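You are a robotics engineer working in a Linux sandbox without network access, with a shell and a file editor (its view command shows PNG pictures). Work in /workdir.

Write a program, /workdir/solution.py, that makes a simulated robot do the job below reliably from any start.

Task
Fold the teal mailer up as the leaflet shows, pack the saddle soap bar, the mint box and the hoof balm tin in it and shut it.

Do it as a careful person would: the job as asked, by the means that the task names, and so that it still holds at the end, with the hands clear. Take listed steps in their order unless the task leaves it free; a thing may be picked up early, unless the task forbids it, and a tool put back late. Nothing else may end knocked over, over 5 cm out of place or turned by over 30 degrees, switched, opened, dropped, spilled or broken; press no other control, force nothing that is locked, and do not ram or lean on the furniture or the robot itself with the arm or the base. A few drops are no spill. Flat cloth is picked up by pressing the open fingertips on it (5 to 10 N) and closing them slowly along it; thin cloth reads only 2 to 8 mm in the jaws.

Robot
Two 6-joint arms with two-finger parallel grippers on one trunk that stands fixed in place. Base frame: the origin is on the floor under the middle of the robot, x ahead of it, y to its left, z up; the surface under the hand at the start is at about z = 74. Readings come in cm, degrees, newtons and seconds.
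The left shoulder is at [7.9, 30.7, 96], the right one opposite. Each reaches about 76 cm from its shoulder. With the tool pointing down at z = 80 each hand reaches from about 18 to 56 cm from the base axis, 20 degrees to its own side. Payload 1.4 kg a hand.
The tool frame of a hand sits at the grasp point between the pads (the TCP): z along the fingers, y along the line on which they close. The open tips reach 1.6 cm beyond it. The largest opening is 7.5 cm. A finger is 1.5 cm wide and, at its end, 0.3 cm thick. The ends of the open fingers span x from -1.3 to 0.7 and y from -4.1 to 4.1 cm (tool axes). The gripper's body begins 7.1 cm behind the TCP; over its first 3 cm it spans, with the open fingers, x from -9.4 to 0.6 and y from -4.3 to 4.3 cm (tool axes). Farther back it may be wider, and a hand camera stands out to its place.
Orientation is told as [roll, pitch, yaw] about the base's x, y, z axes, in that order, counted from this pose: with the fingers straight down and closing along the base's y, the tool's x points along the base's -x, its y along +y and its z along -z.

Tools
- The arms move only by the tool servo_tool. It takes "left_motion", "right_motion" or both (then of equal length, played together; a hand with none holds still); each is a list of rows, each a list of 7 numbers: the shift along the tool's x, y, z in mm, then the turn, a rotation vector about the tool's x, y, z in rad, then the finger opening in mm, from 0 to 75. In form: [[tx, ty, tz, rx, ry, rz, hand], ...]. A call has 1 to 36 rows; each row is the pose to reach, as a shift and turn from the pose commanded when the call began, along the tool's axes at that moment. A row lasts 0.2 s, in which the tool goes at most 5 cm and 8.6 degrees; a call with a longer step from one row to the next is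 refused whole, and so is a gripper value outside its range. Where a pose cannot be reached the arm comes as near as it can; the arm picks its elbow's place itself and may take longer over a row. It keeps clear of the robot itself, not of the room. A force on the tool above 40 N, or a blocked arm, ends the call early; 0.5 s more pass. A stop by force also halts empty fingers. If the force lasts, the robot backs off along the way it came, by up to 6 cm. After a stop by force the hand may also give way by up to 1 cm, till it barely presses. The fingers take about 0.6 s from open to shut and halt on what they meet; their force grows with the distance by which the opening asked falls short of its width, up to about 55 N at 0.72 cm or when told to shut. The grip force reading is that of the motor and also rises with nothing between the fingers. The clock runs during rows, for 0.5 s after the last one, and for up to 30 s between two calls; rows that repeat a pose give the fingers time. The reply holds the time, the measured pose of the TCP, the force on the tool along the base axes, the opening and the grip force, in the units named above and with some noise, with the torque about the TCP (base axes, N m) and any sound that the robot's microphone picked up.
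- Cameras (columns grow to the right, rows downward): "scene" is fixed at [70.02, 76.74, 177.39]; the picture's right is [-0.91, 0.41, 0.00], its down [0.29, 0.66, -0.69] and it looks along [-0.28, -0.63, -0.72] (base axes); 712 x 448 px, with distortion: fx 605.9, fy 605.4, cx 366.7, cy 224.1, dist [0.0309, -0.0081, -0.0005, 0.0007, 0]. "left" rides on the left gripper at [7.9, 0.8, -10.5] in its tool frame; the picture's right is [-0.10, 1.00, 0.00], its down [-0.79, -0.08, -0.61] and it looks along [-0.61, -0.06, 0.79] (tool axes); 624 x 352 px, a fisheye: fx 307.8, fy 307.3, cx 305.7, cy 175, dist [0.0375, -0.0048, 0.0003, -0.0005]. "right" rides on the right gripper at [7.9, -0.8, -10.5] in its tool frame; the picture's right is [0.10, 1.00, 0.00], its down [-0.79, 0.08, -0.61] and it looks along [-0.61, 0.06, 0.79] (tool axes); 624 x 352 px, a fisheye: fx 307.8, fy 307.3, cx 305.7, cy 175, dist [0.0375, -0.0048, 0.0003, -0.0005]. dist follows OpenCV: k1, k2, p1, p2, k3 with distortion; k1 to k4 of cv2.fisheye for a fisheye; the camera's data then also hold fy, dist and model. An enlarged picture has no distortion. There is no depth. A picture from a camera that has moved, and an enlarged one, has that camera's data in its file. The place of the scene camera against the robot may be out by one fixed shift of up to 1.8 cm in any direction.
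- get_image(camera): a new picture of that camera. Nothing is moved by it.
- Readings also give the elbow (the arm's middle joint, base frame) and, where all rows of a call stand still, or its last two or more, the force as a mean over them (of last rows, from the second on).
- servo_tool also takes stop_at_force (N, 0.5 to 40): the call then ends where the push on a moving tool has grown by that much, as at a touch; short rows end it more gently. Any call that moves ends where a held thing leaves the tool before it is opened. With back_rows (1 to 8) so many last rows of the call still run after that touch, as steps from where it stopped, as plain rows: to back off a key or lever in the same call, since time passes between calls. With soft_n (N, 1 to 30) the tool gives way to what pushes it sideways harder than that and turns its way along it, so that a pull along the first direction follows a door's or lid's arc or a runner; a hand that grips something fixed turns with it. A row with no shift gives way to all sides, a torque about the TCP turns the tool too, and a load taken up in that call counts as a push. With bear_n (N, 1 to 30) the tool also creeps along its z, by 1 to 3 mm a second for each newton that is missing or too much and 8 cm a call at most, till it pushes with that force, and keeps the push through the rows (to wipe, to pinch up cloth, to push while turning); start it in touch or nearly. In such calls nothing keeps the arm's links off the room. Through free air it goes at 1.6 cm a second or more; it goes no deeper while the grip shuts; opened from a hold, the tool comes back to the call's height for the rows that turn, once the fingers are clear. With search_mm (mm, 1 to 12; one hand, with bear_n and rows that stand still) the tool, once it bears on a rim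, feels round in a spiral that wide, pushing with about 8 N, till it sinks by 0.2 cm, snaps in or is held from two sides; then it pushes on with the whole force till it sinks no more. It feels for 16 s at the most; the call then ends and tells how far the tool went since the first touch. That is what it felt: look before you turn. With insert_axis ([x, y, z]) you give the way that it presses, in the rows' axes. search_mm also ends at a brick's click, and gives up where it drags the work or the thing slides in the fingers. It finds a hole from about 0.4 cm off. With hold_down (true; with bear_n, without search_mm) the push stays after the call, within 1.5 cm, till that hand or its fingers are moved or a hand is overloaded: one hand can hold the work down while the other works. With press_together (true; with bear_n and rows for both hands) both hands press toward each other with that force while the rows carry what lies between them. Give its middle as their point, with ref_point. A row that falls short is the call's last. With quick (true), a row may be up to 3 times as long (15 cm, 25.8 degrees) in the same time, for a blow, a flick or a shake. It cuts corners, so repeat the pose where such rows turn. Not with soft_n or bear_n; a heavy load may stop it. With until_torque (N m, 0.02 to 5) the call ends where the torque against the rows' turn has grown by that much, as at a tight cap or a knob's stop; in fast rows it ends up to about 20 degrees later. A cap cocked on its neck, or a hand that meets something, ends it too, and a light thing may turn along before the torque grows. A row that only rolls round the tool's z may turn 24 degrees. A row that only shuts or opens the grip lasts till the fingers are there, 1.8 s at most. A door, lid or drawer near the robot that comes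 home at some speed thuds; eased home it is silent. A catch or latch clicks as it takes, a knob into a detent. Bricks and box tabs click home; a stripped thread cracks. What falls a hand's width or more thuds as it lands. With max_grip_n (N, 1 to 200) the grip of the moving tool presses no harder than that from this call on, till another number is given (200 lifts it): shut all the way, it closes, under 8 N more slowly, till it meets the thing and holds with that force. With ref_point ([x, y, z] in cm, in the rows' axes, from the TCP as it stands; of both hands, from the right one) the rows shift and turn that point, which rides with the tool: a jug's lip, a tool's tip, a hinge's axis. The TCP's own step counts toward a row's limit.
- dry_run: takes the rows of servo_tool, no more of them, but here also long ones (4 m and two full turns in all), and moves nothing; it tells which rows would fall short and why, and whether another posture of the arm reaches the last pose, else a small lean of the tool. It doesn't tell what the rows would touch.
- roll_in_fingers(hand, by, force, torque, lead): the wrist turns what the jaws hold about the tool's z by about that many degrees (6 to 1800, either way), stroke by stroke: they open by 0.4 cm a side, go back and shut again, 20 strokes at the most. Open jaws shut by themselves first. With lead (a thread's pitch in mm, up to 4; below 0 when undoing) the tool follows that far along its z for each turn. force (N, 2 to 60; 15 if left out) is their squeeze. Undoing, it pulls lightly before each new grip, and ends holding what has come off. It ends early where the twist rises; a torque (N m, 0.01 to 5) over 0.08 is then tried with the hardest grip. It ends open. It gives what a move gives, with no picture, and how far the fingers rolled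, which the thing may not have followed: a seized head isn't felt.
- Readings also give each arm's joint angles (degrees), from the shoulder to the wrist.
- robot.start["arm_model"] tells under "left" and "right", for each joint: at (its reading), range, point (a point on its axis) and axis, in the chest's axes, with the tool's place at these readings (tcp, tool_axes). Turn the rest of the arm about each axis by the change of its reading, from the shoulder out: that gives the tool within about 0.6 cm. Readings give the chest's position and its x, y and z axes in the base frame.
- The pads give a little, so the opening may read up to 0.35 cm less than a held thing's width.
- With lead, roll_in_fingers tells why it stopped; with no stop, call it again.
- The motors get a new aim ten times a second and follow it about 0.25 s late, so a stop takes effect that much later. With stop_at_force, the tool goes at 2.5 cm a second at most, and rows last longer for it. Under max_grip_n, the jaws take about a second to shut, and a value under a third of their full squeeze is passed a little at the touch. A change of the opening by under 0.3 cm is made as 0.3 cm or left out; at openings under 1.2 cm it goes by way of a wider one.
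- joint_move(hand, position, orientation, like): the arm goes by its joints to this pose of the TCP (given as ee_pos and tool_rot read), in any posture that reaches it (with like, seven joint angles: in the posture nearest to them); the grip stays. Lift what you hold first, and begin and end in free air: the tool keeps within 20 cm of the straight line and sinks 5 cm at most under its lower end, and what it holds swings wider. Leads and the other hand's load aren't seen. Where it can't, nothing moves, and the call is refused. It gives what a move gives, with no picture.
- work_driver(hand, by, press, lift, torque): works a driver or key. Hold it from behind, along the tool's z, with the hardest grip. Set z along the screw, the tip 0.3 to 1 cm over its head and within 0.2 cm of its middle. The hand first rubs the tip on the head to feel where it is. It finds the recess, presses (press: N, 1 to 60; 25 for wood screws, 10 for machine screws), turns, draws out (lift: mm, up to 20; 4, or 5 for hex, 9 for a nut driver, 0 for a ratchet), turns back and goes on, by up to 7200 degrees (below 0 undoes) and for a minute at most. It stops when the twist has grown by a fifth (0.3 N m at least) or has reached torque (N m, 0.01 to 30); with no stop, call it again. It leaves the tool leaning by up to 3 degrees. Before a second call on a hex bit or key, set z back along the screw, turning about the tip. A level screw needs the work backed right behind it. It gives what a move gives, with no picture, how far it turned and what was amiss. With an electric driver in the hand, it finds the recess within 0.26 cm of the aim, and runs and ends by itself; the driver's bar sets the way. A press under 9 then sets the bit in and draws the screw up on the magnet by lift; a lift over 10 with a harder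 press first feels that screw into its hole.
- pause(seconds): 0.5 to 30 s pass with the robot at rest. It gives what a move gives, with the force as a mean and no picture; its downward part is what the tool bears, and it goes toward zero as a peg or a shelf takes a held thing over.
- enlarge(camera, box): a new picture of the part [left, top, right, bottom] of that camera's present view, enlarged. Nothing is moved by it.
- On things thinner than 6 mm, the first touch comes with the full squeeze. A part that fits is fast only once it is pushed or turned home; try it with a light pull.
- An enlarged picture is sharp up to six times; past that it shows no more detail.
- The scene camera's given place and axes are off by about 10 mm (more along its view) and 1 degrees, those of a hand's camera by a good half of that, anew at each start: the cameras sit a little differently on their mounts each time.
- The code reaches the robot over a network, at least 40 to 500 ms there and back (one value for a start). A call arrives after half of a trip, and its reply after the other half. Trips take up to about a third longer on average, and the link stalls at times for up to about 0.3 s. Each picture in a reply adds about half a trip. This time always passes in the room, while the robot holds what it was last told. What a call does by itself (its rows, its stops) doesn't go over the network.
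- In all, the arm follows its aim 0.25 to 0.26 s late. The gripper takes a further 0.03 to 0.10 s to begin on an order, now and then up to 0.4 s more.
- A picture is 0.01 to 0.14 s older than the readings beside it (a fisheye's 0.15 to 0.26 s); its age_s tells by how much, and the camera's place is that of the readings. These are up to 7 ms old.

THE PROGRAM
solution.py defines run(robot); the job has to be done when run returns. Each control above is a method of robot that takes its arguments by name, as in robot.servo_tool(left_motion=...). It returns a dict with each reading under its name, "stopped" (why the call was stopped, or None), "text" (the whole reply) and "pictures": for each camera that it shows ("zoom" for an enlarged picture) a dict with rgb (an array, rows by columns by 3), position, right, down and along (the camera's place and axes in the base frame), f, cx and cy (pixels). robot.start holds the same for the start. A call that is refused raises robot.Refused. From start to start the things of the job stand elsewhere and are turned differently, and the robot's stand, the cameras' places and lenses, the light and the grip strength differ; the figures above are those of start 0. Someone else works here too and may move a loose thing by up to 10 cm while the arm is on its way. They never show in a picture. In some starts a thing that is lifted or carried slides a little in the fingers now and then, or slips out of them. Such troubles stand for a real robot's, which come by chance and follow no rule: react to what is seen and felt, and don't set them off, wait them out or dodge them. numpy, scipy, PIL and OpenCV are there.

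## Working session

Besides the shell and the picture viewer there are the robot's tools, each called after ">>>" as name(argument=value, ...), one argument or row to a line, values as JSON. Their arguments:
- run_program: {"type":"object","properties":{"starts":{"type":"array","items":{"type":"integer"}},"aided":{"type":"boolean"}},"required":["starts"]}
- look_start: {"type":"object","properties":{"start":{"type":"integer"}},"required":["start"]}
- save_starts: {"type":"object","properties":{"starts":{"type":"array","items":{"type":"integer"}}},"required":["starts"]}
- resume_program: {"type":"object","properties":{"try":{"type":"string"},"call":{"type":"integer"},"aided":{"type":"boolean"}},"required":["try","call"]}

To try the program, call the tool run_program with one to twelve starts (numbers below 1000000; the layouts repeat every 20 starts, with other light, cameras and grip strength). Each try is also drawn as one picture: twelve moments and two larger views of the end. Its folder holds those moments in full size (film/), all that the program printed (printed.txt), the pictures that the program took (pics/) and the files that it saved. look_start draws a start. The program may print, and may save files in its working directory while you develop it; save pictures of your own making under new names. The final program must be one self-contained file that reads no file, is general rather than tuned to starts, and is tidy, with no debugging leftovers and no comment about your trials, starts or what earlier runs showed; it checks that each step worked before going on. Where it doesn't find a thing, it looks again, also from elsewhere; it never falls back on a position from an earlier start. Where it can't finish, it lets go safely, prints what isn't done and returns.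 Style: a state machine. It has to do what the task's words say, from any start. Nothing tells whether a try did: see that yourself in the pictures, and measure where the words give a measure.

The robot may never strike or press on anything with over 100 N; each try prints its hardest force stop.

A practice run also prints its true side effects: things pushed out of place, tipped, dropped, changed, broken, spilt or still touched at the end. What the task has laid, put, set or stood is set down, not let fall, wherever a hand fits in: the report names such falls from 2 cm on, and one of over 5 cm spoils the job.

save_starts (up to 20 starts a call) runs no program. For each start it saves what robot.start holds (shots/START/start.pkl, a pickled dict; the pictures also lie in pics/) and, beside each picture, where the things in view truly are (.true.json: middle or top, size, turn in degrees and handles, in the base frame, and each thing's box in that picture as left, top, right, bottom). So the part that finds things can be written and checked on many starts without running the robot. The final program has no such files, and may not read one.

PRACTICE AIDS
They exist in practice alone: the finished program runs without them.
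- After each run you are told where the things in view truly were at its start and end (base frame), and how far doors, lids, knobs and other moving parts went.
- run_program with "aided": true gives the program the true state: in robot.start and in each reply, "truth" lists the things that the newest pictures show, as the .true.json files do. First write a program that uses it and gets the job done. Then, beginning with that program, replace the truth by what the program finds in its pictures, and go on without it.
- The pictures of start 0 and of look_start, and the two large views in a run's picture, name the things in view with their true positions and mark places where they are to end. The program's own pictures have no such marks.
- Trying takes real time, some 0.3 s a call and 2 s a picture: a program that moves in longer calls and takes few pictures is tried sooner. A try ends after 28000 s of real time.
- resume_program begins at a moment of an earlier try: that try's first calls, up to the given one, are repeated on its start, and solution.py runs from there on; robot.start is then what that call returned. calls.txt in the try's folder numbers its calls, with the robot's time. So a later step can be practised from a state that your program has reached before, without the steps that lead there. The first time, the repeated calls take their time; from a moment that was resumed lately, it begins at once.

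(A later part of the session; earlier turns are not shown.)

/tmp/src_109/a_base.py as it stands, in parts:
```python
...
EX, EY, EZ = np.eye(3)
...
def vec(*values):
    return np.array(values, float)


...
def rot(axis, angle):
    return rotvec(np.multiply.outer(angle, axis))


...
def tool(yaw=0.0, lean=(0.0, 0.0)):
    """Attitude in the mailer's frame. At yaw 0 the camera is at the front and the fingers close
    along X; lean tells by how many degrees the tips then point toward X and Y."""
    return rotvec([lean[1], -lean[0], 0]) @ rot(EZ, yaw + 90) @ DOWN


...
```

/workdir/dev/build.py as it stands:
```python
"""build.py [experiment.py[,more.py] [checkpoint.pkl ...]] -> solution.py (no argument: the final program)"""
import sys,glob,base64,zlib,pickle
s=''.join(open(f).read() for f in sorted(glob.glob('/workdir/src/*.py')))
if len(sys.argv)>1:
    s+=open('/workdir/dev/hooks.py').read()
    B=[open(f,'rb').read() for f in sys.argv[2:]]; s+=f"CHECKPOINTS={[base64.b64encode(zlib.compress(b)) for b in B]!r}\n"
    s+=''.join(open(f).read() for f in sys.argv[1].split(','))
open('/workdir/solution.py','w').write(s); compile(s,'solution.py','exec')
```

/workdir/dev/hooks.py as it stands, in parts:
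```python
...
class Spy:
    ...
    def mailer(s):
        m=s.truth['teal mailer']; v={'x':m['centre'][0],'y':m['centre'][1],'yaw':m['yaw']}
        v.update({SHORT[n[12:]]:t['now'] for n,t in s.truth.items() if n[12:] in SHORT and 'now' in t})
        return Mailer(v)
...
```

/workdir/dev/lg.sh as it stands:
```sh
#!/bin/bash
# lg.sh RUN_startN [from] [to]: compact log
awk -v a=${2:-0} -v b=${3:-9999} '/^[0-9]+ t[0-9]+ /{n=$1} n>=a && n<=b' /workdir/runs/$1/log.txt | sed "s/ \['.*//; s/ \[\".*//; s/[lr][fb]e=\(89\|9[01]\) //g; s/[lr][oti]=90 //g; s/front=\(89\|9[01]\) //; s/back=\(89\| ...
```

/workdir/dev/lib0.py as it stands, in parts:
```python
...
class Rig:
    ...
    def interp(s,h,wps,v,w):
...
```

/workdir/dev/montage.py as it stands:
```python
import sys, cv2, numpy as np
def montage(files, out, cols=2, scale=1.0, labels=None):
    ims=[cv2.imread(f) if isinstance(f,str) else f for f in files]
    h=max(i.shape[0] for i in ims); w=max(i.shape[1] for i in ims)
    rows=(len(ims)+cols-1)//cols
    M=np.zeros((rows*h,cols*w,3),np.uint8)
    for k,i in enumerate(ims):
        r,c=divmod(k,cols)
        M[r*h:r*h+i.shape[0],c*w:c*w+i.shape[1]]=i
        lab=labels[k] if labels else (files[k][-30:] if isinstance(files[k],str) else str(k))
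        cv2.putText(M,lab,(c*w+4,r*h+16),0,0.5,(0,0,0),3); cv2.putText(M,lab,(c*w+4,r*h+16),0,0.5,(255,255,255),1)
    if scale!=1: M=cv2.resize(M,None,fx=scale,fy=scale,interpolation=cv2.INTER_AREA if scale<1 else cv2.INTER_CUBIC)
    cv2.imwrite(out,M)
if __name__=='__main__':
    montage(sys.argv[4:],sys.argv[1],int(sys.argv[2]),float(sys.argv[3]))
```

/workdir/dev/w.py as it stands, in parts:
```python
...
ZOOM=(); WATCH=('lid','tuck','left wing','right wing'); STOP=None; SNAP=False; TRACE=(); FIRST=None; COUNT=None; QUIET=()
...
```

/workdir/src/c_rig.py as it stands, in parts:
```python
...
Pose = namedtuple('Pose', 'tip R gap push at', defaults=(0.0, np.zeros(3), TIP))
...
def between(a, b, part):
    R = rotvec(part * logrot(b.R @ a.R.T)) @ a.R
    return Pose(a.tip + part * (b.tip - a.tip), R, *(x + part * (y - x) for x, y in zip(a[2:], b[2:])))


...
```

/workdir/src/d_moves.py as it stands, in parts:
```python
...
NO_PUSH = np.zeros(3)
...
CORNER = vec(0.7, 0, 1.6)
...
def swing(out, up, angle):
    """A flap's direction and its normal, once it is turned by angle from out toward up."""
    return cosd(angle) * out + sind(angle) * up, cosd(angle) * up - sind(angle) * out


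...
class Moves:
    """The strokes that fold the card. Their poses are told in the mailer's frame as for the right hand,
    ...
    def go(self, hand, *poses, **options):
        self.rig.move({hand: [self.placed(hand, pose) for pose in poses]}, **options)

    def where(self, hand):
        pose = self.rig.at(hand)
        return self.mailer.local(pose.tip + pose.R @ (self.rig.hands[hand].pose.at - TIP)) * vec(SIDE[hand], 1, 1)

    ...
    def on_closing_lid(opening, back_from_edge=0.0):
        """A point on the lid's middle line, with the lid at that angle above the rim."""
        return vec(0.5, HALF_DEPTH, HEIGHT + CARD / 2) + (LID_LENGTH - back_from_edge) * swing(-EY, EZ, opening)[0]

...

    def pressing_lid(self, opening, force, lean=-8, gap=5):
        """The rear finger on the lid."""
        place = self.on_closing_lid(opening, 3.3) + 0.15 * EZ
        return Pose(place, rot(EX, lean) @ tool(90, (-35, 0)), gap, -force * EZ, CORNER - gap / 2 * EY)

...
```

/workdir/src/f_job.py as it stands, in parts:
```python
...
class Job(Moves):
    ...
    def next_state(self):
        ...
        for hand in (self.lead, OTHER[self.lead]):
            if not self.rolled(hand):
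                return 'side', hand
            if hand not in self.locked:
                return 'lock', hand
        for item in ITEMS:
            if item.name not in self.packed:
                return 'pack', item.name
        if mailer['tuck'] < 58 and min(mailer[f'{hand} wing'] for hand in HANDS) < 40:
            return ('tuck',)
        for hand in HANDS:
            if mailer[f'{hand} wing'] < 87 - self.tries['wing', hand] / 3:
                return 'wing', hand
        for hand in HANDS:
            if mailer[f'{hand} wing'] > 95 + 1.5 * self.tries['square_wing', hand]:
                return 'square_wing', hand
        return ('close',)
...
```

View /tmp/m.png

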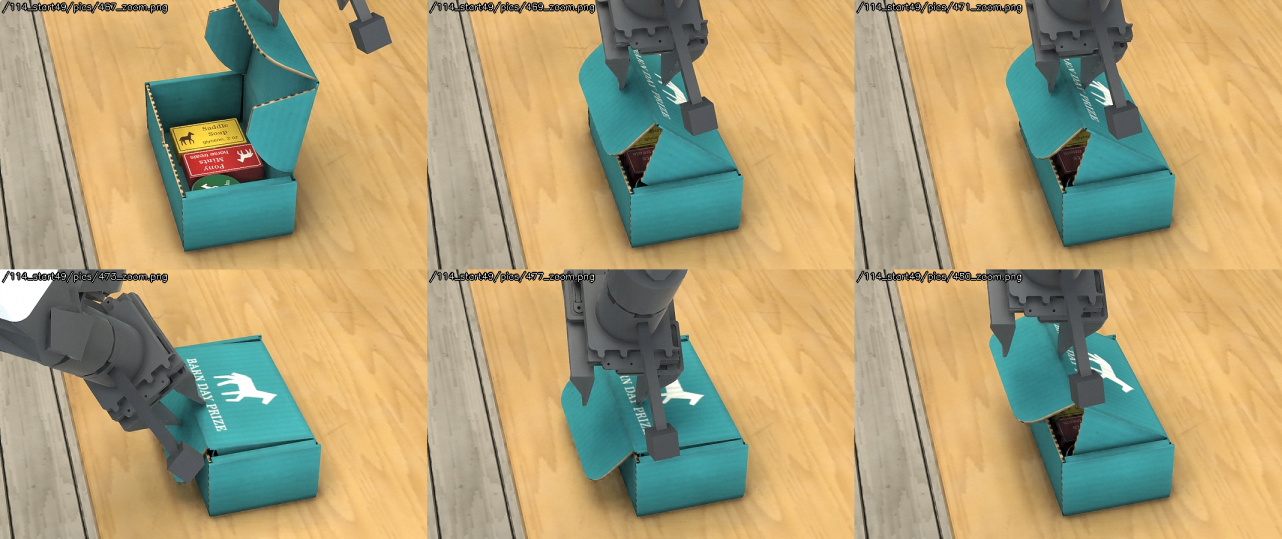

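```bash
cd /workdir; for d in runs/110_start*; do echo $d $(grep -A1 "take_lid" $d/log.txt | head -8 | grep -o "e=\[[^]]*\]\|tuck=[-0-9]*\| lid=[-0-9]*\|M([0-9.]*" | tr -d '\n' | sed 's/  */ /g; s/e=/ | /g; s/tuck=/ t/g; s/lid=/l/g'); done; grep -n "def forward" -B30 src/a_base.py | sed -n 1,60p
```

```text
runs/110_start20 | [-0.1 0. -0.1]M(38.5 t76 l-18 | [ 0.1 -0.1 -0.4]M(38.5 t79 l-15 | [ 0.3 -0.8 -0.8]M(38.8 t115 l35 | [ 0.2 -0.5 -0.3]M(38.8 t133 l34
runs/110_start21 | [-0.1 0. 0. ]M(40.7 t80 l-17 | [ 0.3 -0.1 -0.4]M(40.7 t86 l-15 | [ 0.4 0.8 -0.2]M(40.7 t129 l15 | [ 0.3 0.5 -0.2]
runs/110_start22 | [-0.2 -0.2 -0. ]M(38.5 t78 l-18 | [ 0.1 -0.3 -0.5]M(38.5 t86 l-16 | [ 0.3 0.5 -0.2]M(38.5 t127 l17 | [ 0.2 0.2 -0.1]
runs/110_start25 | [-0.1 -0. -0. ]M(39.6 t76 l-15 | [ 0.3 -0.2 -0.2]M(39.6 t85 l-12 | [ 0.3 0.3 -0.3]M(39.6 t125 l20 | [ 0.3 0.2 -0. ]
runs/110_start26 | [-0.3 0.3 0.2]M(39.9 t78 l-28 | [ 0.1 -0.1 -0.5]M(39.9 t86 l-28 | [ 0.3 0.4 -0.1]M(39.8 t128 l18 | [ 0.3 0.2 -0.2]M(39.5 t142 l22
runs/110_start27 | [-0.4 0.3 0.3]M(40.2 t78 l-32 | [ 0.1 -0.1 -0.5]M(40.2 t88 l-33 | [ 0.2 0.7 -0.2]M(40.2 t132 l14 | [ 0.2 0.5 -0.2]
runs/110_start29 | [-0.2 0.1 0.1]M(39.6 t73 l-16 | [ 0.1 -0.3 -0.4]M(39.6 t75 l-12 | [ 0.4 -0.9 -0.9]M(40.5 t109 l40 | [ 0.3 -0.7 -0.6]M(40.4 t125 l40
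runs/110_start31 | [-0.3 0.1 -0.1]M(38.8 t75 l-15 | [ 0.1 -0.1 -0.1]M(38.8 t76 l-14 | [ 0.3 0.4 -0.3]M(38.8 t126 l19 | [ 0.3 0.1 -0.1]M(38.6 t138 l23
runs/110_start32 | [-0.3 0.2 0.2]M(40.3 t74 l-16 | [ 0.1 -0. -0.1]M(40.3 t76 l-14 | [ 0.2 -0.7 -0.9]M(41.2 t112 l39 | [ 0.1 -0.6 -0.6]
runs/110_start37 | [-0.2 0. 0. ]M(39.5 t81 l-17 | [ 0. -0.3 -0.2]M(39.5 t93 l-16 | [ 0.2 0.5 -0.2]M(39.5 t129 l18 | [ 0.2 0.3 -0. ]
runs/110_start38 | [-0.2 0.2 0.2]M(40.2 t82 l-15 | [ 0.1 -0.1 -0.1]M(40.2 t86 l-15 | [ 0.3 0.7 -0.2]M(40.2 t130 l16 | [0.3 0.5 0.1]M(39.8 t142 l19
runs/110_start39 | [-0.1 0.1 0.1]M(38.9 t75 l-15 | [ 0.4 -0. -0.3]M(38.9 t77 l-12 | [ 0.4 0.6 -0.3]M(38.9 t131 l15 | [0.3 0.6 0.1]M(38.7 t141 l18
61-
62-
63-def tool(yaw=0.0, lean=(0.0, 0.0)):
64-    """Attitude in the mailer's frame. At yaw 0 the camera is at the front and the fingers close
65-    along X; lean tells by how many degrees the tips then point toward X and Y."""
66-    return rotvec([lean[1], -lean[0], 0]) @ rot(EZ, yaw + 90) @ DOWN
67-
68-
69-# ---------------------------------------------------------------- arms
70-
71-JOINT_LOW = vec(-148, -88, 2, -88, 2, -118)
72-JOINT_HIGH = vec(173, 118, 175, 88, 178, 118)
73-STIFFNESS = np.radians(vec(80, 80, 80, 10, 10, 10))     # N m per degree
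74-DEAD_BAND = vec(0.38, 1.15, 0.87, 0.85, 0.9, 0.9)       # by so much friction holds a joint back
75-DROOP = vec(0, 0.1, 0.14, 0.1, 0, 0)
76-BACKLASH = vec(0.2, 0.12, 0.06, 0.1, 0.1, 0.08)
77-UPPER_ARM, FOREARM, WRIST_LINK, HAND_LINK = 26.4, vec(24.5, 0, 6), 7.4, vec(4.4, 0, 16.63)
78-LINK_MASSES = vec(1.3, 1.0, 0.45, 0.4, 0.6)
79-FLANGE = np.array([[0, 0, 1.0], [0, 1, 0], [-1, 0, 0]])
80-TIP = vec(0, 0, 1.6)
81-HULL = np.array([(x, y, z, 0.3) for x in (-9.4, 0.6) for y in (-4.3, 4.3) for z in (-7.1, -10.1)]
82-                + [(7.9, 0, -10.5, 2.9), (-4.4, 0, -13, 3.1), (-4.4, 0, -16.6, 3.5)])      # balls: x, y, z, radius
83-
84-Chain = namedtuple('Chain', 'tcp R origins axes')
85-
86-
87-def arm_base(side):
88-    return vec(6, -30 * side, 96)
89-
90-
91:def forward(side, q):
```

```bash
cd /workdir; export OMP_NUM_THREADS=1; cat > dev/o.py <<'E'
TRACE=('take_lid',); SNAP='z'; ZOOM=((0,4,13),9); COUNT=1; WATCH=('lid','tuck','back')
def take_lid(self, hand):
    def pose(opening, tuck, gap, push=NO_PUSH, rise=0.0):
        opening = min(opening, self.opening())
        along, normal = swing(EY, EZ, 180 - opening + tuck)
        place = self.on_closing_lid(opening) + 3.4 * along - 0.15 * normal + rise * EZ
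        R = rot(EX, np.interp(opening, (35, 60, 70, 100), (25, 0, 0, 8))) @ tool(90, (-35, 0))
        return Pose(place, R, gap, push, CORNER + gap / 2 * EY)
    tuck = self.mailer['tuck']
    self.go(hand, pose(180, tuck, 6, rise=3))
    self.go(hand, pose(180, tuck, 6, rise=0.6), pose(180, tuck, 6, -1.5 * EZ), speed=0.8, rest=1)
    P=[pose(180, tuck, 6, -1.5 * EZ), pose(92, 103, 5.5, -3 * EZ), pose(80, 118, 5, vec(0, 0.5, -4)), pose(64, 124, 3.7, vec(0, 0.5, -4.5))]
    for a,b in zip(P,P[1:]):
        for part in (1/3,2/3,1):
            self.go(hand, between(a,b,part), speed=0.4); print('     finger', self.where(hand).round(1))
    raise SystemExit
Moves.take_lid=take_lid
E
python3 dev/build.py dev/w.py,dev/o.py runs/113_start49/ck_405.pkl
```

```text
(no output)
```

>>> resume_program(
  try="113_start49",
  call=405,
  aided=true,
)

```text
start 49: the program ran to its end; ended at 1223 s after 24 calls; force stops 0; side effects: prize box flap is still touched; picture: runs/115_start49/film.png
truly, at the start (base frame, cm): teal mailer middle [38.8, -2.6, 74.1], turned -107.0 degrees; saddle soap bar middle [60.5, 23.1, 74.9], turned -99.0 degrees; teal mailer inside top [39.2, -2.7, 74.3], turned -107.0 degrees; mint box middle [33.8, 27.1, 74.8], turned 114.0 degrees; hoof balm tin middle [32.7, -38.5, 74.9], turned -66.0 degrees; teal mailer left front ear middle [34.3, 10.5, 74.1], turned to -0.0 degrees (shut 90.0, open 0.0); teal mailer left outer wall middle [42.4, 9.3, 74.1], turned to -0.0 degrees (shut 90.0, open 0.0); teal mailer left wall top middle [43.4, 12.7, 74.1], turned to -0.0 degrees (shut 90.0, open 0.0); teal mailer front wall middle [30.9, -0.2, 74.1], turned to 0.0 degrees (shut 90.0, open 0.0); teal mailer left inner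 wall middle [44.4, 15.9, 74.1], turned to -0.0 degrees (shut 90.0, open 0.0); teal mailer right front ear middle [27.7, -11.0, 74.1], turned to -0.0 degrees (shut 90.0, open 0.0); teal mailer left back ear middle [49.9, 5.8, 74.1], turned to 0.0 degrees (shut 90.0, open 0.0); teal mailer right outer wall middle [35.1, -14.6, 74.1], turned to -0.0 degrees (shut 90.0, open 0.0); teal mailer right wall top middle [34.1, -17.9, 74.1], turned to -0.0 degrees (shut 90.0, open 0.0); teal mailer right inner wall middle [33.1, -21.2, 74.1], turned to -0.0 degrees (shut 90.0, open 0.0); teal mailer back wall middle [46.7, -5.1, 74.1], turned to -0.0 degrees (shut 90.0, open 0.0)
truly, at the end (base frame, cm): teal mailer middle [41.7, 0.6, 74.1], turned -91.0 degrees; saddle soap bar middle [42.1, 5.5, 75.2], turned -1.0 degrees; teal mailer inside top [42.1, 0.5, 74.3], turned -91.0 degrees; mint box middle [42.5, 1.3, 75.1], turned 179.0 degrees; hoof balm tin middle [40.7, -3.3, 75.2], turned 71.0 degrees; teal mailer tuck flap middle [37.2, 0.6, 85.2], turned to 82.3 degrees (shut 90.0, open 0.0); teal mailer lid middle [43.1, 0.5, 83.7], turned to 48.1 degrees (shut 90.0, open 0.0); teal mailer right lid wing middle [41.4, -7.7, 82.0], turned to 88.1 degrees (shut 90.0, open 0.0); teal mailer right wall top middle [41.6, -8.5, 80.5], turned to 80.4 degrees (shut 90.0, open 0.0); teal mailer front wall middle [36.6, 0.7, 77.3], turned to 90.3 degrees (shut 90.0, open 0.0); teal mailer left lid wing middle [41.7, 8.7, 82.0], turned to 92.2 degrees (shut 90.0, open 0.0); teal mailer back wall middle [46.9, 0.5, 77.3], turned to 90.7 degrees (shut 90.0, open 0.0); teal mailer left wall top middle [41.9, 9.6, 80.5], turned to 80.4 degrees (shut 90.0, open 0.0); teal mailer right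 inner wall middle [41.6, -8.1, 77.5], turned to 98.8 degrees (shut 90.0, open 0.0); teal mailer right outer wall middle [41.6, -8.8, 77.3], turned to 89.6 degrees (shut 90.0, open 0.0); teal mailer left outer wall middle [41.9, 9.9, 77.3], turned to 89.6 degrees (shut 90.0, open 0.0)
truly, parts that move: teal mailer left front ear turns from 90 (shut) to 0 (open) degrees: -0 at the start, -0 to -0 on the way, -0 at the end; teal mailer left outer wall turns from 90 (shut) to 0 (open) degrees: -0 at the start, -0 to 89.6 on the way, 89.6 at the end; teal mailer left wall top turns from 90 (shut) to 0 (open) degrees: -0 at the start, -0 to 80.4 on the way, 80.4 at the end; teal mailer front wall turns from 90 (shut) to 0 (open) degrees: 0 at the start, 0 to 90.4 on the way, 90.3 at the end; teal mailer left inner wall turns from 90 (shut) to 0 (open) degrees: -0 at the start, -0 to 98.8 on the way, 98.8 at the end; teal mailer right front ear turns from 90 (shut) to 0 (open) degrees: -0 at the start, -0 to -0 on the way, -0 at the end; teal mailer left back ear turns from 90 (shut) to 0 (open) degrees: 0 at the start, 0 to 89.5 on the way, 89.5 at the end; teal mailer right outer wall turns from 90 (shut) to 0 (open) degrees: -0 at the start, -0 to 89.6 on the way, 89.6 at the end
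```

```bash
cd /workdir; cat runs/115_start49/log.txt | cut -c1-120 | paste - - - | sed 's/  */ /g; s/take_lid r//' ; p=runs/115_start49/pics; python3 dev/montage.py /tmp/m.png 3 0.55 $(ls $p/*zoom.png | sed -n 2,7p)
```

```text
405 t1190 close	 408  tip=[-0.4 8.7 22.3] e=[-0.3 0. 0.2] dR=[1. 0. 0.] g=5.96	 M(39.8,0.4,74.1,-91) tuck=66 lid=-16 back=89
 410  tip=[ 0. 8.4 18.2] e=[ 0.1 -0.2 -0.9] dR=[-0. -1. 0.] g=5.96	 M(39.8,0.4,74.1,-91) tuck=70 lid=-10 back=90	 412 take_lid r tip=[ 0.2 7.4 17.9] e=[ 0.3 0. -0.4] dR=[-0. -1. -0.] g=5.95
 M(39.8,0.4,74.1,-91) tuck=70 lid=-2 back=90	 finger [ 0.8 4.6 17.1]	 414  tip=[ 0.2 6.2 17.5] e=[ 0.3 0.1 -0. ] dR=[ 0. -1. -1.] g=5.65
 M(39.8,0.4,74.1,-91) tuck=79 lid=3 back=90	 finger [ 0.8 3.4 16.7]	 416  tip=[ 0.3 4.7 16.7] e=[ 0.3 -0.1 0.1] dR=[-0. -1. -1.] g=5.67
 M(39.8,0.4,74.1,-91) tuck=86 lid=11 back=90	 finger [ 0.8 2. 16.1]	 418  tip=[ 0.2 3.7 16.2] e=[ 0.3 -0.5 0.2] dR=[-1. -0. -0.] g=5.37
 M(39.8,0.4,74.1,-91) tuck=90 lid=16 back=90	 finger [ 0.8 1.1 15.6]	 420  tip=[ 0.3 2.5 15.3] e=[ 0.3 -1.1 -0.1] dR=[-2. -0. -0.] g=5.08
 M(40.1,0.5,74.1,-90) tuck=90 lid=25 back=90	 finger [ 0.8 -0. 14.9]	 422  tip=[ 0.3 1.9 14.8] e=[ 0.4 -1.2 -0. ] dR=[-2. -1. 0.] g=5.08
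 M(40.1,0.5,74.1,-90) tuck=90 lid=30 back=90	 finger [ 0.9 -0.6 14.4]	 424  tip=[ 0.1 1.3 13.9] e=[ 0.2 -1. -0.3] dR=[-2. -0. 0.] g=4.50
 M(41.2,0.6,74.1,-92) tuck=83 lid=37 back=90	 finger [ 0.7 -1. 13.6]	 426  tip=[ 0.1 0.6 13. ] e=[ 0.1 -0.9 -0.6] dR=[-2. -1. 0.] g=4.21
 M(41.5,0.5,74.1,-91) tuck=84 lid=44 back=90	 finger [ 0.7 -1.5 12.6]	 428  tip=[ 0.1 -0. 12.3] e=[ 0.1 -0.8 -0.7] dR=[-2. -1. 0.] g=3.62
 M(41.7,0.6,74.1,-91) tuck=82 lid=48 back=91	 finger [ 0.6 -1.9 11.9]	
```

View /tmp/m.png

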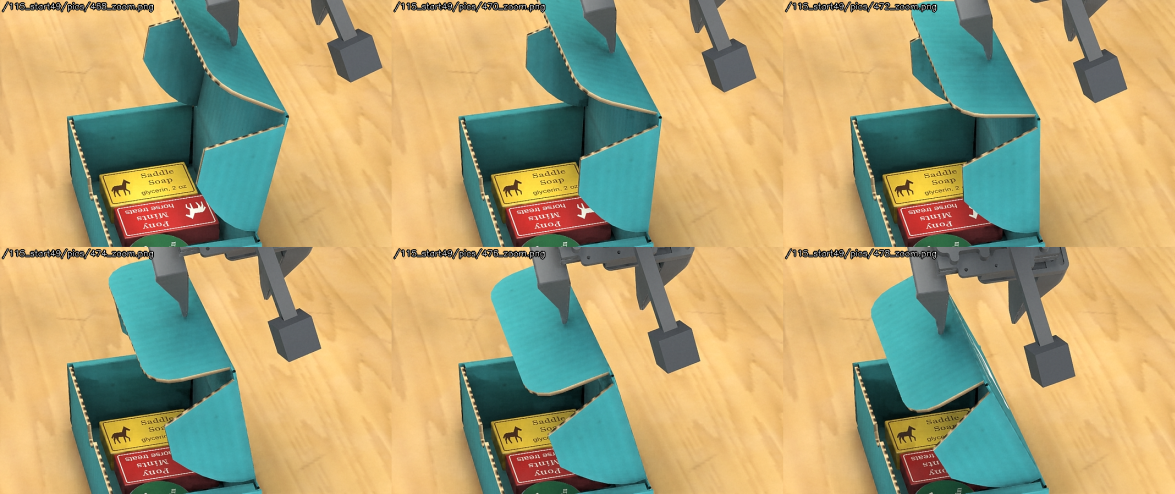

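```bash
cd /workdir; export OMP_NUM_THREADS=1; cat > dev/o.py <<'E'
TRACE=('take_lid','lower_lid','press_lid'); SNAP='z'; ZOOM=((0,4,11),11); COUNT=1; WATCH=('lid','tuck','back')
def take_lid(self, hand):
    def pose(opening, tuck, gap, push=NO_PUSH, off=0.0):
        opening = min(opening, self.opening())
        along, normal = swing(EY, EZ, 180 - opening + tuck)
        place = self.on_closing_lid(opening) + np.interp(gap, (3.7, 6), (3.4, 3.8)) * along - (0.15 + off) * normal
        R = rot(EX, np.interp(opening, (35, 60, 70, 100), (25, 0, 0, 8))) @ tool(90, (-35, 0))
        return Pose(place, R, gap, push, CORNER + gap / 2 * EY)
    rest = self.mailer['tuck']
    self.go(hand, pose(180, rest, 6, off=3))
    self.go(hand, pose(180, rest, 6, off=0.8), speed=0.8, rest=1)
    self.go(hand, pose(rest + 14, rest + 14, 6, -2 * EZ), speed=0.4); print('     finger', self.where(hand).round(1))
    self.go(hand, pose(rest + 8, rest + 38, 5.2, vec(0, 0.5, -4.5)), speed=0.4); print('     finger', self.where(hand).round(1))
    self.go(hand, pose(64, 124, 3.7, vec(0, 0.5, -4.5)), speed=0.4, rest=1); print('     finger', self.where(hand).round(1))
    self.go(hand, pose(63, 134, 2.8, -4.5 * EZ), speed=0.3, rest=2); print('     finger', self.where(hand).round(1))
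Moves.take_lid=take_lid
E
python3 dev/build.py dev/w.py,dev/o.py runs/113_start49/ck_405.pkl
```

```text
(no output)
```

>>> resume_program(
  try="113_start49",
  call=405,
  aided=true,
)

```text
start 49: the program ran to its end; ended at 1246 s after 27 calls; force stops 0; side effects: none; picture: runs/116_start49/film.png
truly, at the start (base frame, cm): teal mailer middle [38.8, -2.6, 74.1], turned -107.0 degrees; saddle soap bar middle [60.5, 23.1, 74.9], turned -99.0 degrees; teal mailer inside top [39.2, -2.7, 74.3], turned -107.0 degrees; mint box middle [33.8, 27.1, 74.8], turned 114.0 degrees; hoof balm tin middle [32.7, -38.5, 74.9], turned -66.0 degrees; teal mailer left front ear middle [34.3, 10.5, 74.1], turned to -0.0 degrees (shut 90.0, open 0.0); teal mailer left outer wall middle [42.4, 9.3, 74.1], turned to -0.0 degrees (shut 90.0, open 0.0); teal mailer left wall top middle [43.4, 12.7, 74.1], turned to -0.0 degrees (shut 90.0, open 0.0); teal mailer front wall middle [30.9, -0.2, 74.1], turned to 0.0 degrees (shut 90.0, open 0.0); teal mailer left inner wall middle [44.4, 15.9, 74.1], turned to -0.0 degrees (shut 90.0, open 0.0); teal mailer right front ear middle [27.7, -11.0, 74.1], turned to -0.0 degrees (shut 90.0, open 0.0); teal mailer left back ear middle [49.9, 5.8, 74.1], turned to 0.0 degrees (shut 90.0, open 0.0); teal mailer right outer wall middle [35.1, -14.6, 74.1], turned to -0.0 degrees (shut 90.0, open 0.0); teal mailer right wall top middle [34.1, -17.9, 74.1], turned to -0.0 degrees (shut 90.0, open 0.0); teal mailer right inner wall middle [33.1, -21.2, 74.1], turned to -0.0 degrees (shut 90.0, open 0.0); teal mailer back wall middle [46.7, -5.1, 74.1], turned to -0.0 degrees (shut 90.0, open 0.0)
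truly, at the end (base frame, cm): teal mailer right wall top middle [40.9, -8.9, 80.5], turned to 80.4 degrees (shut 90.0, open 0.0); teal mailer left wall top middle [40.4, 9.2, 80.5], turned to 80.5 degrees (shut 90.0, open 0.0); teal mailer right lid wing middle [41.1, -8.1, 77.9], turned to 89.1 degrees (shut 90.0, open 0.0); teal mailer right outer wall middle [41.0, -9.2, 77.3], turned to 89.6 degrees (shut 90.0, open 0.0); teal mailer left front ear middle [37.5, 9.1, 77.2], turned to 89.5 degrees (shut 90.0, open 0.0); teal mailer right inner wall middle [40.9, -8.5, 77.5], turned to 98.8 degrees (shut 90.0, open 0.0); teal mailer left lid wing middle [40.6, 8.3, 77.9], turned to 92.2 degrees (shut 90.0, open 0.0); teal mailer left outer wall middle [40.4, 9.5, 77.3], turned to 89.6 degrees (shut 90.0, open 0.0); teal mailer left inner wall middle [40.4, 8.8, 77.5], turned to 98.8 degrees (shut 90.0, open 0.0); teal mailer lid middle [40.7, 0.1, 80.2], turned to 91.5 degrees (shut 90.0, open 0.0); teal mailer front wall middle [35.5, 0.0, 77.3], turned to 89.2 degrees (shut 90.0, open 0.0); teal mailer tuck flap middle [35.8, 0.0, 77.2], turned to 88.1 degrees (shut 90.0, open 0.0); teal mailer back wall middle [45.8, 0.3, 77.3], turned to 91.2 degrees (shut 90.0, open 0.0)
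truly, parts that move: teal mailer left front ear turns from 90 (shut) to 0 (open) degrees: -0 at the start, -0 to 89.5 on the way, 89.5 at the end; teal mailer left outer wall turns from 90 (shut) to 0 (open) degrees: -0 at the start, -0 to 89.6 on the way, 89.6 at the end; teal mailer left wall top turns from 90 (shut) to 0 (open) degrees: -0 at the start, -0 to 80.5 on the way, 80.5 at the end; teal mailer front wall turns from 90 (shut) to 0 (open) degrees: 0 at the start, 0 to 90.4 on the way, 89.2 at the end; teal mailer left inner wall turns from 90 (shut) to 0 (open) degrees: -0 at the start, -0 to 98.8 on the way, 98.8 at the end; teal mailer right front ear turns from 90 (shut) to 0 (open) degrees: -0 at the start, -0 to -0 on the way, -0 at the end; teal mailer left back ear turns from 90 (shut) to 0 (open) degrees: 0 at the start, 0 to 89.5 on the way, 89.5 at the end; teal mailer right outer wall turns from 90 (shut) to 0 (open) degrees: -0 at the start, -0 to 89.6 on the way, 89.6 at the end
```

```bash
cd /workdir; cat runs/116_start49/log.txt | cut -c1-120 | sed 's/  */ /g; s/take_lid r//' 
```

```text
405 t1190 close
 408  tip=[-0.5 10.6 21.9] e=[-0.4 0.3 0.3] dR=[ 1. 1. -0.] g=5.96
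 M(39.8,0.4,74.1,-91) tuck=66 lid=-16 back=89
 410  tip=[-0. 8.7 19.7] e=[ 0. -0.1 -0.3] dR=[-1. -0. 0.] g=5.96
 M(39.8,0.4,74.1,-91) tuck=66 lid=-16 back=89
 412  tip=[ 0. 2.7 16.6] e=[ 0.1 -0.2 -0.5] dR=[-1. -1. -0.] g=5.96
 M(39.8,0.4,74.1,-91) tuck=74 lid=16 back=90
 finger [ 0.6 -0.3 16.1]
 414  tip=[ 0.1 0.9 14.1] e=[ 0.2 -1.1 -0.9] dR=[-3. -1. 0.] g=5.37
 M(39.8,0.4,74.1,-91) tuck=94 lid=29 back=90
 finger [ 0.7 -1.8 13.7]
 416  tip=[ 0.1 -0.2 12. ] e=[ 0.2 -1. -1. ] dR=[-2. -1. 0.] g=3.50
 M(40.9,0.4,74.1,-89) tuck=103 lid=42 back=91
 finger [ 0.7 -2. 11.7]
 ! 418 stopped in row 3 (right hand): the held thing left the tool; the commanded pose is now the measured one ['stopp
 419  tip=[ 0.1 0.1 11.9] e=[ 0.1 -0.6 -0.7] dR=[-1. -1. -0.] g=2.75
 M(40.8,0.4,74.1,-89) tuck=125 lid=42 back=91
 finger [ 0.6 -1.3 11.5]
 421 lower_lid r tip=[ 0.5 -3.2 7.3] e=[ 0.6 -1. -1.2] dR=[-2. -2. 1.] g=2.67
 M(40.6,0.1,74.1,-88) tuck=109 lid=80 back=91
 423 lower_lid r tip=[ 0.7 -3.8 8.3] e=[ 0.8 -0. -1. ] dR=[-0. -2. -0.] g=5.12
 M(40.7,0.1,74.1,-88) tuck=97 lid=81 back=91
 425 press_lid r tip=[ 0.7 -4. 6.9] e=[ 0.8 0. -0.5] dR=[-1. -2. -1.] g=5.08
 M(40.7,0.1,74.1,-88) lid=92 tuck=88 back=91
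 428 let_go r tip=[-0.6 -3.5 12.5] e=[-0.6 0.5 0.2] dR=[ 1. 1. -0.] g=5.10
 M(40.7,0.1,74.1,-88) lid=92 tuck=88 back=91
 saw a0.72 M(40.4,-0.3,-90) front=89 back=92 lid=85 tuck=95 lfe=90 lbe=90 lw=90 lo=90 lt=90 li=90 rfe=90 rbe=90 rw=90 r
end 432 t1245
```

```bash
cd /workdir; export OMP_NUM_THREADS=1; cat > dev/o.py <<'E'
TRACE=('take_lid','lower_lid','press_lid'); SNAP='z'; ZOOM=((0,4,11),11); COUNT=1; WATCH=('lid','tuck','back')
def take_lid(self, hand):
    def pose(opening, tuck, gap, push=NO_PUSH, off=0.0):
        opening = min(opening, self.opening())
        along, normal = swing(EY, EZ, 180 - opening + tuck)
        place = self.on_closing_lid(opening) + 3.4 * along - (0.15 + off) * normal
        R = rot(EX, np.interp(opening, (35, 60, 70, 100), (25, 0, 0, 8))) @ tool(90, (-35, 0))
        return Pose(place, R, gap, push, CORNER + gap / 2 * EY)
    rest = self.mailer['tuck']
    self.go(hand, pose(180, rest, 6, off=3))
    self.go(hand, pose(180, rest, 6, off=0.8), speed=0.8, rest=1)
    self.go(hand, pose(rest + 18, rest + 12, 6, vec(0, 0.3, -1.2)), speed=0.4); print('     finger', self.where(hand).round(1))
    self.go(hand, pose(96, 110, 5.5, vec(0, 1.0, -4.2)), speed=0.4); print('     finger', self.where(hand).round(1))
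    self.go(hand, pose(80, 120, 4.8, vec(0, 1.0, -4.2)), speed=0.4); print('     finger', self.where(hand).round(1))
    self.go(hand, pose(64, 124, 3.7, vec(0, 0.5, -4.5)), speed=0.4, rest=1); print('     finger', self.where(hand).round(1))
    self.go(hand, pose(63, 134, 2.8, -4.5 * EZ), speed=0.3, rest=2); print('     finger', self.where(hand).round(1))
Moves.take_lid=take_lid
E
python3 dev/build.py dev/w.py,dev/o.py runs/113_start49/ck_405.pkl
```

```text
(no output)
```

>>> resume_program(
  try="113_start49",
  call=405,
  aided=true,
)

```text
start 49: the program ran to its end; ended at 1249 s after 29 calls; force stops 0; side effects: none; picture: runs/117_start49/film.png
truly, at the start (base frame, cm): teal mailer middle [38.8, -2.6, 74.1], turned -107.0 degrees; saddle soap bar middle [60.5, 23.1, 74.9], turned -99.0 degrees; teal mailer inside top [39.2, -2.7, 74.3], turned -107.0 degrees; mint box middle [33.8, 27.1, 74.8], turned 114.0 degrees; hoof balm tin middle [32.7, -38.5, 74.9], turned -66.0 degrees; teal mailer left front ear middle [34.3, 10.5, 74.1], turned to -0.0 degrees (shut 90.0, open 0.0); teal mailer left outer wall middle [42.4, 9.3, 74.1], turned to -0.0 degrees (shut 90.0, open 0.0); teal mailer left wall top middle [43.4, 12.7, 74.1], turned to -0.0 degrees (shut 90.0, open 0.0); teal mailer front wall middle [30.9, -0.2, 74.1], turned to 0.0 degrees (shut 90.0, open 0.0); teal mailer left inner wall middle [44.4, 15.9, 74.1], turned to -0.0 degrees (shut 90.0, open 0.0); teal mailer right front ear middle [27.7, -11.0, 74.1], turned to -0.0 degrees (shut 90.0, open 0.0); teal mailer left back ear middle [49.9, 5.8, 74.1], turned to 0.0 degrees (shut 90.0, open 0.0); teal mailer right outer wall middle [35.1, -14.6, 74.1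], turned to -0.0 degrees (shut 90.0, open 0.0); teal mailer right wall top middle [34.1, -17.9, 74.1], turned to -0.0 degrees (shut 90.0, open 0.0); teal mailer right inner wall middle [33.1, -21.2, 74.1], turned to -0.0 degrees (shut 90.0, open 0.0); teal mailer back wall middle [46.7, -5.1, 74.1], turned to -0.0 degrees (shut 90.0, open 0.0)
truly, at the end (base frame, cm): teal mailer right wall top middle [40.2, -8.9, 80.5], turned to 80.5 degrees (shut 90.0, open 0.0); teal mailer left wall top middle [39.9, 9.2, 80.5], turned to 80.5 degrees (shut 90.0, open 0.0); teal mailer left front ear middle [37.0, 9.1, 77.2], turned to 89.5 degrees (shut 90.0, open 0.0); teal mailer right lid wing middle [40.3, -8.1, 77.9], turned to 89.1 degrees (shut 90.0, open 0.0); teal mailer right outer wall middle [40.2, -9.2, 77.3], turned to 89.6 degrees (shut 90.0, open 0.0); teal mailer left lid wing middle [40.1, 8.3, 77.9], turned to 92.2 degrees (shut 90.0, open 0.0); teal mailer right inner wall middle [40.1, -8.5, 77.5], turned to 98.8 degrees (shut 90.0, open 0.0); teal mailer left outer wall middle [39.9, 9.5, 77.3], turned to 89.6 degrees (shut 90.0, open 0.0); teal mailer left inner wall middle [40.0, 8.8, 77.5], turned to 98.8 degrees (shut 90.0, open 0.0); teal mailer lid middle [40.1, 0.2, 80.2], turned to 91.5 degrees (shut 90.0, open 0.0); teal mailer front wall middle [34.9, 0.1, 77.3], turned to 89.2 degrees (shut 90.0, open 0.0); teal mailer tuck flap middle [35.2, 0.1, 77.2], turned to 88.1 degrees (shut 90.0, open 0.0); teal mailer back wall middle [45.1, 0.2, 77.3], turned to 91.2 degrees (shut 90.0, open 0.0)
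truly, parts that move: teal mailer left front ear turns from 90 (shut) to 0 (open) degrees: -0 at the start, -0 to 89.5 on the way, 89.5 at the end; teal mailer left outer wall turns from 90 (shut) to 0 (open) degrees: -0 at the start, -0 to 89.6 on the way, 89.6 at the end; teal mailer left wall top turns from 90 (shut) to 0 (open) degrees: -0 at the start, -0 to 80.5 on the way, 80.5 at the end; teal mailer front wall turns from 90 (shut) to 0 (open) degrees: 0 at the start, 0 to 90.4 on the way, 89.2 at the end; teal mailer left inner wall turns from 90 (shut) to 0 (open) degrees: -0 at the start, -0 to 98.8 on the way, 98.8 at the end; teal mailer right front ear turns from 90 (shut) to 0 (open) degrees: -0 at the start, -0 to -0 on the way, -0 at the end; teal mailer left back ear turns from 90 (shut) to 0 (open) degrees: 0 at the start, 0 to 89.5 on the way, 89.5 at the end; teal mailer right outer wall turns from 90 (shut) to 0 (open) degrees: -0 at the start, -0 to 89.6 on the way, 89.6 at the end
```

```bash
cd /workdir; cat runs/117_start49/log.txt | cut -c1-120 | sed 's/  */ /g; s/take_lid r//' 
```

```text
405 t1190 close
 408  tip=[-0.4 10.8 21.6] e=[-0.3 0.3 0.2] dR=[1. 1. 0.] g=5.96
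 M(39.8,0.4,74.1,-91) tuck=66 lid=-16 back=89
 410  tip=[ 0. 9. 19.4] e=[ 0.1 -0.1 -0.4] dR=[-1. -0. -0.] g=5.96
 M(39.8,0.4,74.1,-91) tuck=66 lid=-16 back=89
 412  tip=[-0. 4.2 17.5] e=[ 0. 0.3 -0. ] dR=[ 0. -0. -0.] g=5.96
 M(39.8,0.4,74.1,-91) tuck=71 lid=9 back=90
 finger [ 0.5 1.3 16.9]
 414  tip=[-0. 5.5 16.5] e=[ 0. -0. 0.] dR=[-0. 0. 0.] g=5.67
 M(39.8,0.4,74.1,-91) tuck=108 lid=-1 back=90
 finger [ 0.6 2.9 15.8]
 416  tip=[ 0. 2.9 14.5] e=[ 0.1 -0.2 -0.3] dR=[-1. -0. -0.] g=4.79
 M(39.8,0.4,74.1,-91) tuck=120 lid=15 back=90
 finger [ 0.6 0.5 14. ]
 418  tip=[ 0. 0.1 12.4] e=[ 0.1 -0.7 -0.6] dR=[-1. -1. 0.] g=3.81
 M(40.3,0.4,74.1,-90) tuck=116 lid=34 back=90
 finger [ 0.6 -1.7 12. ]
 ! 420 stopped in row 3 (right hand): the held thing left the tool; the commanded pose is now the measured one ['stopp
 421  tip=[-0. 0.2 12.3] e=[ 0.1 -0.6 -0.3] dR=[-1. -0. 0.] g=2.71
 M(40.2,0.4,74.1,-90) tuck=131 lid=35 back=91
 finger [ 0.6 -1.2 11.9]
 423 lower_lid r tip=[ 0.4 -3. 7.2] e=[ 0.5 -0.9 -1.3] dR=[-2. -2. 1.] g=2.73
 M(40.0,0.2,74.1,-89) tuck=127 lid=79 back=91
 425 lower_lid r tip=[ 0.3 -3.3 8.6] e=[ 0.4 0.4 -0.7] dR=[ 1. -1. -1.] g=4.84
 M(40.1,0.2,74.1,-89) lid=77 tuck=100 back=91
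 427 press_lid r tip=[ 0.3 -3.7 6.8] e=[ 0.4 0.3 -0.5] dR=[ 0. -1. -1.] g=4.82
 M(40.0,0.2,74.1,-89) lid=92 tuck=88 back=91
 430 let_go r tip=[-0.7 -3.5 12.7] e=[-0.6 0.6 0.4] dR=[ 1. 1. -0.] g=5.12
 M(40.0,0.2,74.1,-89) lid=92 tuck=88 back=91
 saw a0.75 M(39.8,-0.8,-91) front=89 back=92 lid=91 tuck=101 lfe=90 lbe=90 lw=90 lo=90 lt=90 li=90 rfe=90 rbe=90 rw=90 
end 434 t1248
```

```bash
cd /workdir; export OMP_NUM_THREADS=1; python3 - <<'E'
import re
p='src/d_moves.py'; s=open(p).read()
a=s.index("    def take_lid(self, hand):"); b=s.index("    def pressing_lid(")
s=s[:a]+'''    def take_lid(self, hand):
        """One fingertip levels the tuck flap, bends it well in with a push toward the lid's hinge,
        and draws the lid over; then the jaws pinch the two."""
        def pose(opening, tuck, gap, push=NO_PUSH, off=0.0):
            opening = min(opening, self.opening())
            along, normal = swing(EY, EZ, 180 - opening + tuck)
            place = self.on_closing_lid(opening) + 3.4 * along - (0.15 + off) * normal
            R = rot(EX, np.interp(opening, (35, 60, 70, 100), (25, 0, 0, 8))) @ tool(90, (-35, 0))
            return Pose(place, R, gap, push, CORNER + gap / 2 * EY)

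        rest, push = self.mailer['tuck'], vec(0, 1, -4.2)
        self.go(hand, pose(180, rest, 6, off=3))
        self.go(hand, pose(180, rest, 6, off=0.8), speed=0.8, rest=1)
        self.go(hand, pose(rest + 18, rest + 12, 6, 0.3 * push), pose(96, 110, 5.5, push), speed=0.4, rest=1)
        self.go(hand, pose(80, 120, 4.8, push), pose(70, 124, 3.7, push), speed=0.4, rest=1)
        self.go(hand, pose(63, 134, 2.8, -4.5 * EZ), speed=0.3, rest=2)

'''+s[b:]
open(p,'w').write(s)
p='src/f_job.py'; s=open(p).read()
s=s.replace("if mailer['tuck'] < 58 and min(","if mailer['tuck'] < 71 - 3 * self.tries['tuck',] and min(")
open(p,'w').write(s)
E
dev/lg.sh 113_start44 150 300 | grep -v " find " | head -40; grep -c . /dev/null; for r in 109 110 113; do for d in runs/${r}_start*; do grep -h "^[0-9]* t[0-9]* lock" $d/log.txt | tr '\n' ' ' | sed "s|^|$d: |; s/\$/\n/" ; done; done
```

```text
166 t456 ears right
 saw a0.80 M(40.1,-0.0,-92) front=88 back=68 lid=-45 lfe=99 lbe=94 rfe=104 rbe=88 rw=7 ri=5 | [ 0.1 -0.1 0.29] 
186 t523 side right
 ! 209 stopped in row 7 (right hand): the held thing left the tool
 saw a0.76 M(41.1,0.3,-92) front=88 lid=-46 lfe=99 lbe=95 li=3 rw=8 ro=92 rt=91 | [ 0.13 -0.06 0.27] rt+21 ri-19
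215 t611 shift
 saw a0.78 M(39.4,-0.1,-91) front=88 lid=-46 lfe=99 lbe=94 li=4 rw=8 ro=92 rt=92 | [ 0.06 -0.05 0.03] rt+22 ri-19
225 t639 lock right
 saw a0.85 M(39.4,-0.1,-91) front=88 lid=-46 lfe=99 lbe=94 li=4 rw=8 ro=92 rt=93 | [ 0.04 -0.08 0.07] rt+23 ri-18
236 t668 lock right
 saw a0.79 M(39.4,-0.1,-91) front=88 lid=-46 lfe=101 lbe=94 li=4 rw=8 ro=92 rt=93 | [0.04 0.02 0.02] rt+23 ri-17
247 t697 side left
 ! 264 stopped in row 1 (left hand): the held thing left the tool
 saw a0.69 M(40.2,-0.9,-91) front=88 lid=-47 lo=91 rw=8 ro=92 rt=93 | [ 0.07 -0.14 0.71] lt+10 li-9 ro+42 rt+39 ri+28
273 t775 lock left
 ! 276 None
 saw a0.65 M(40.2,-1.2,-91) front=88 lid=-47 lo=91 rw=11 ro=92 rt=93 | [ 0.01 -0.49 0.92] ro+42 rt+39 ri+28
281 t797 pack saddle soap bar
 saw a0.76 M(40.7,-0.8,-92) front=85 back=94 lid=-51 lo=91 rw=7 ro=92 rt=93 | [ 0.56 -0.09 0.39] back+5 rt+39 ri+28
 saw a0.66 M(40.1,-0.9,-92) front=88 lid=-47 lo=91 rw=12 ro=92 rt=93 | [-0.01 -0.41 1.15] ro+42 rt+39 ri+28
0
runs/109_start20: 277 t807 lock right 
runs/109_start23: 233 t641 lock right 
runs/109_start24: 248 t735 lock left 
runs/109_start28: 254 t744 lock left 
runs/109_start33: 230 t581 lock right 
runs/109_start39: 218 t579 lock right 
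runs/110_start26: 253 t654 lock left 
runs/110_start38: 290 t812 lock left 
runs/113_start40: 300 t794 lock left 
runs/113_start41: 234 t592 lock right 
runs/113_start44: 225 t639 lock right 236 t668 lock right 273 t775 lock left 
runs/113_start47: 197 t516 lock right 
```

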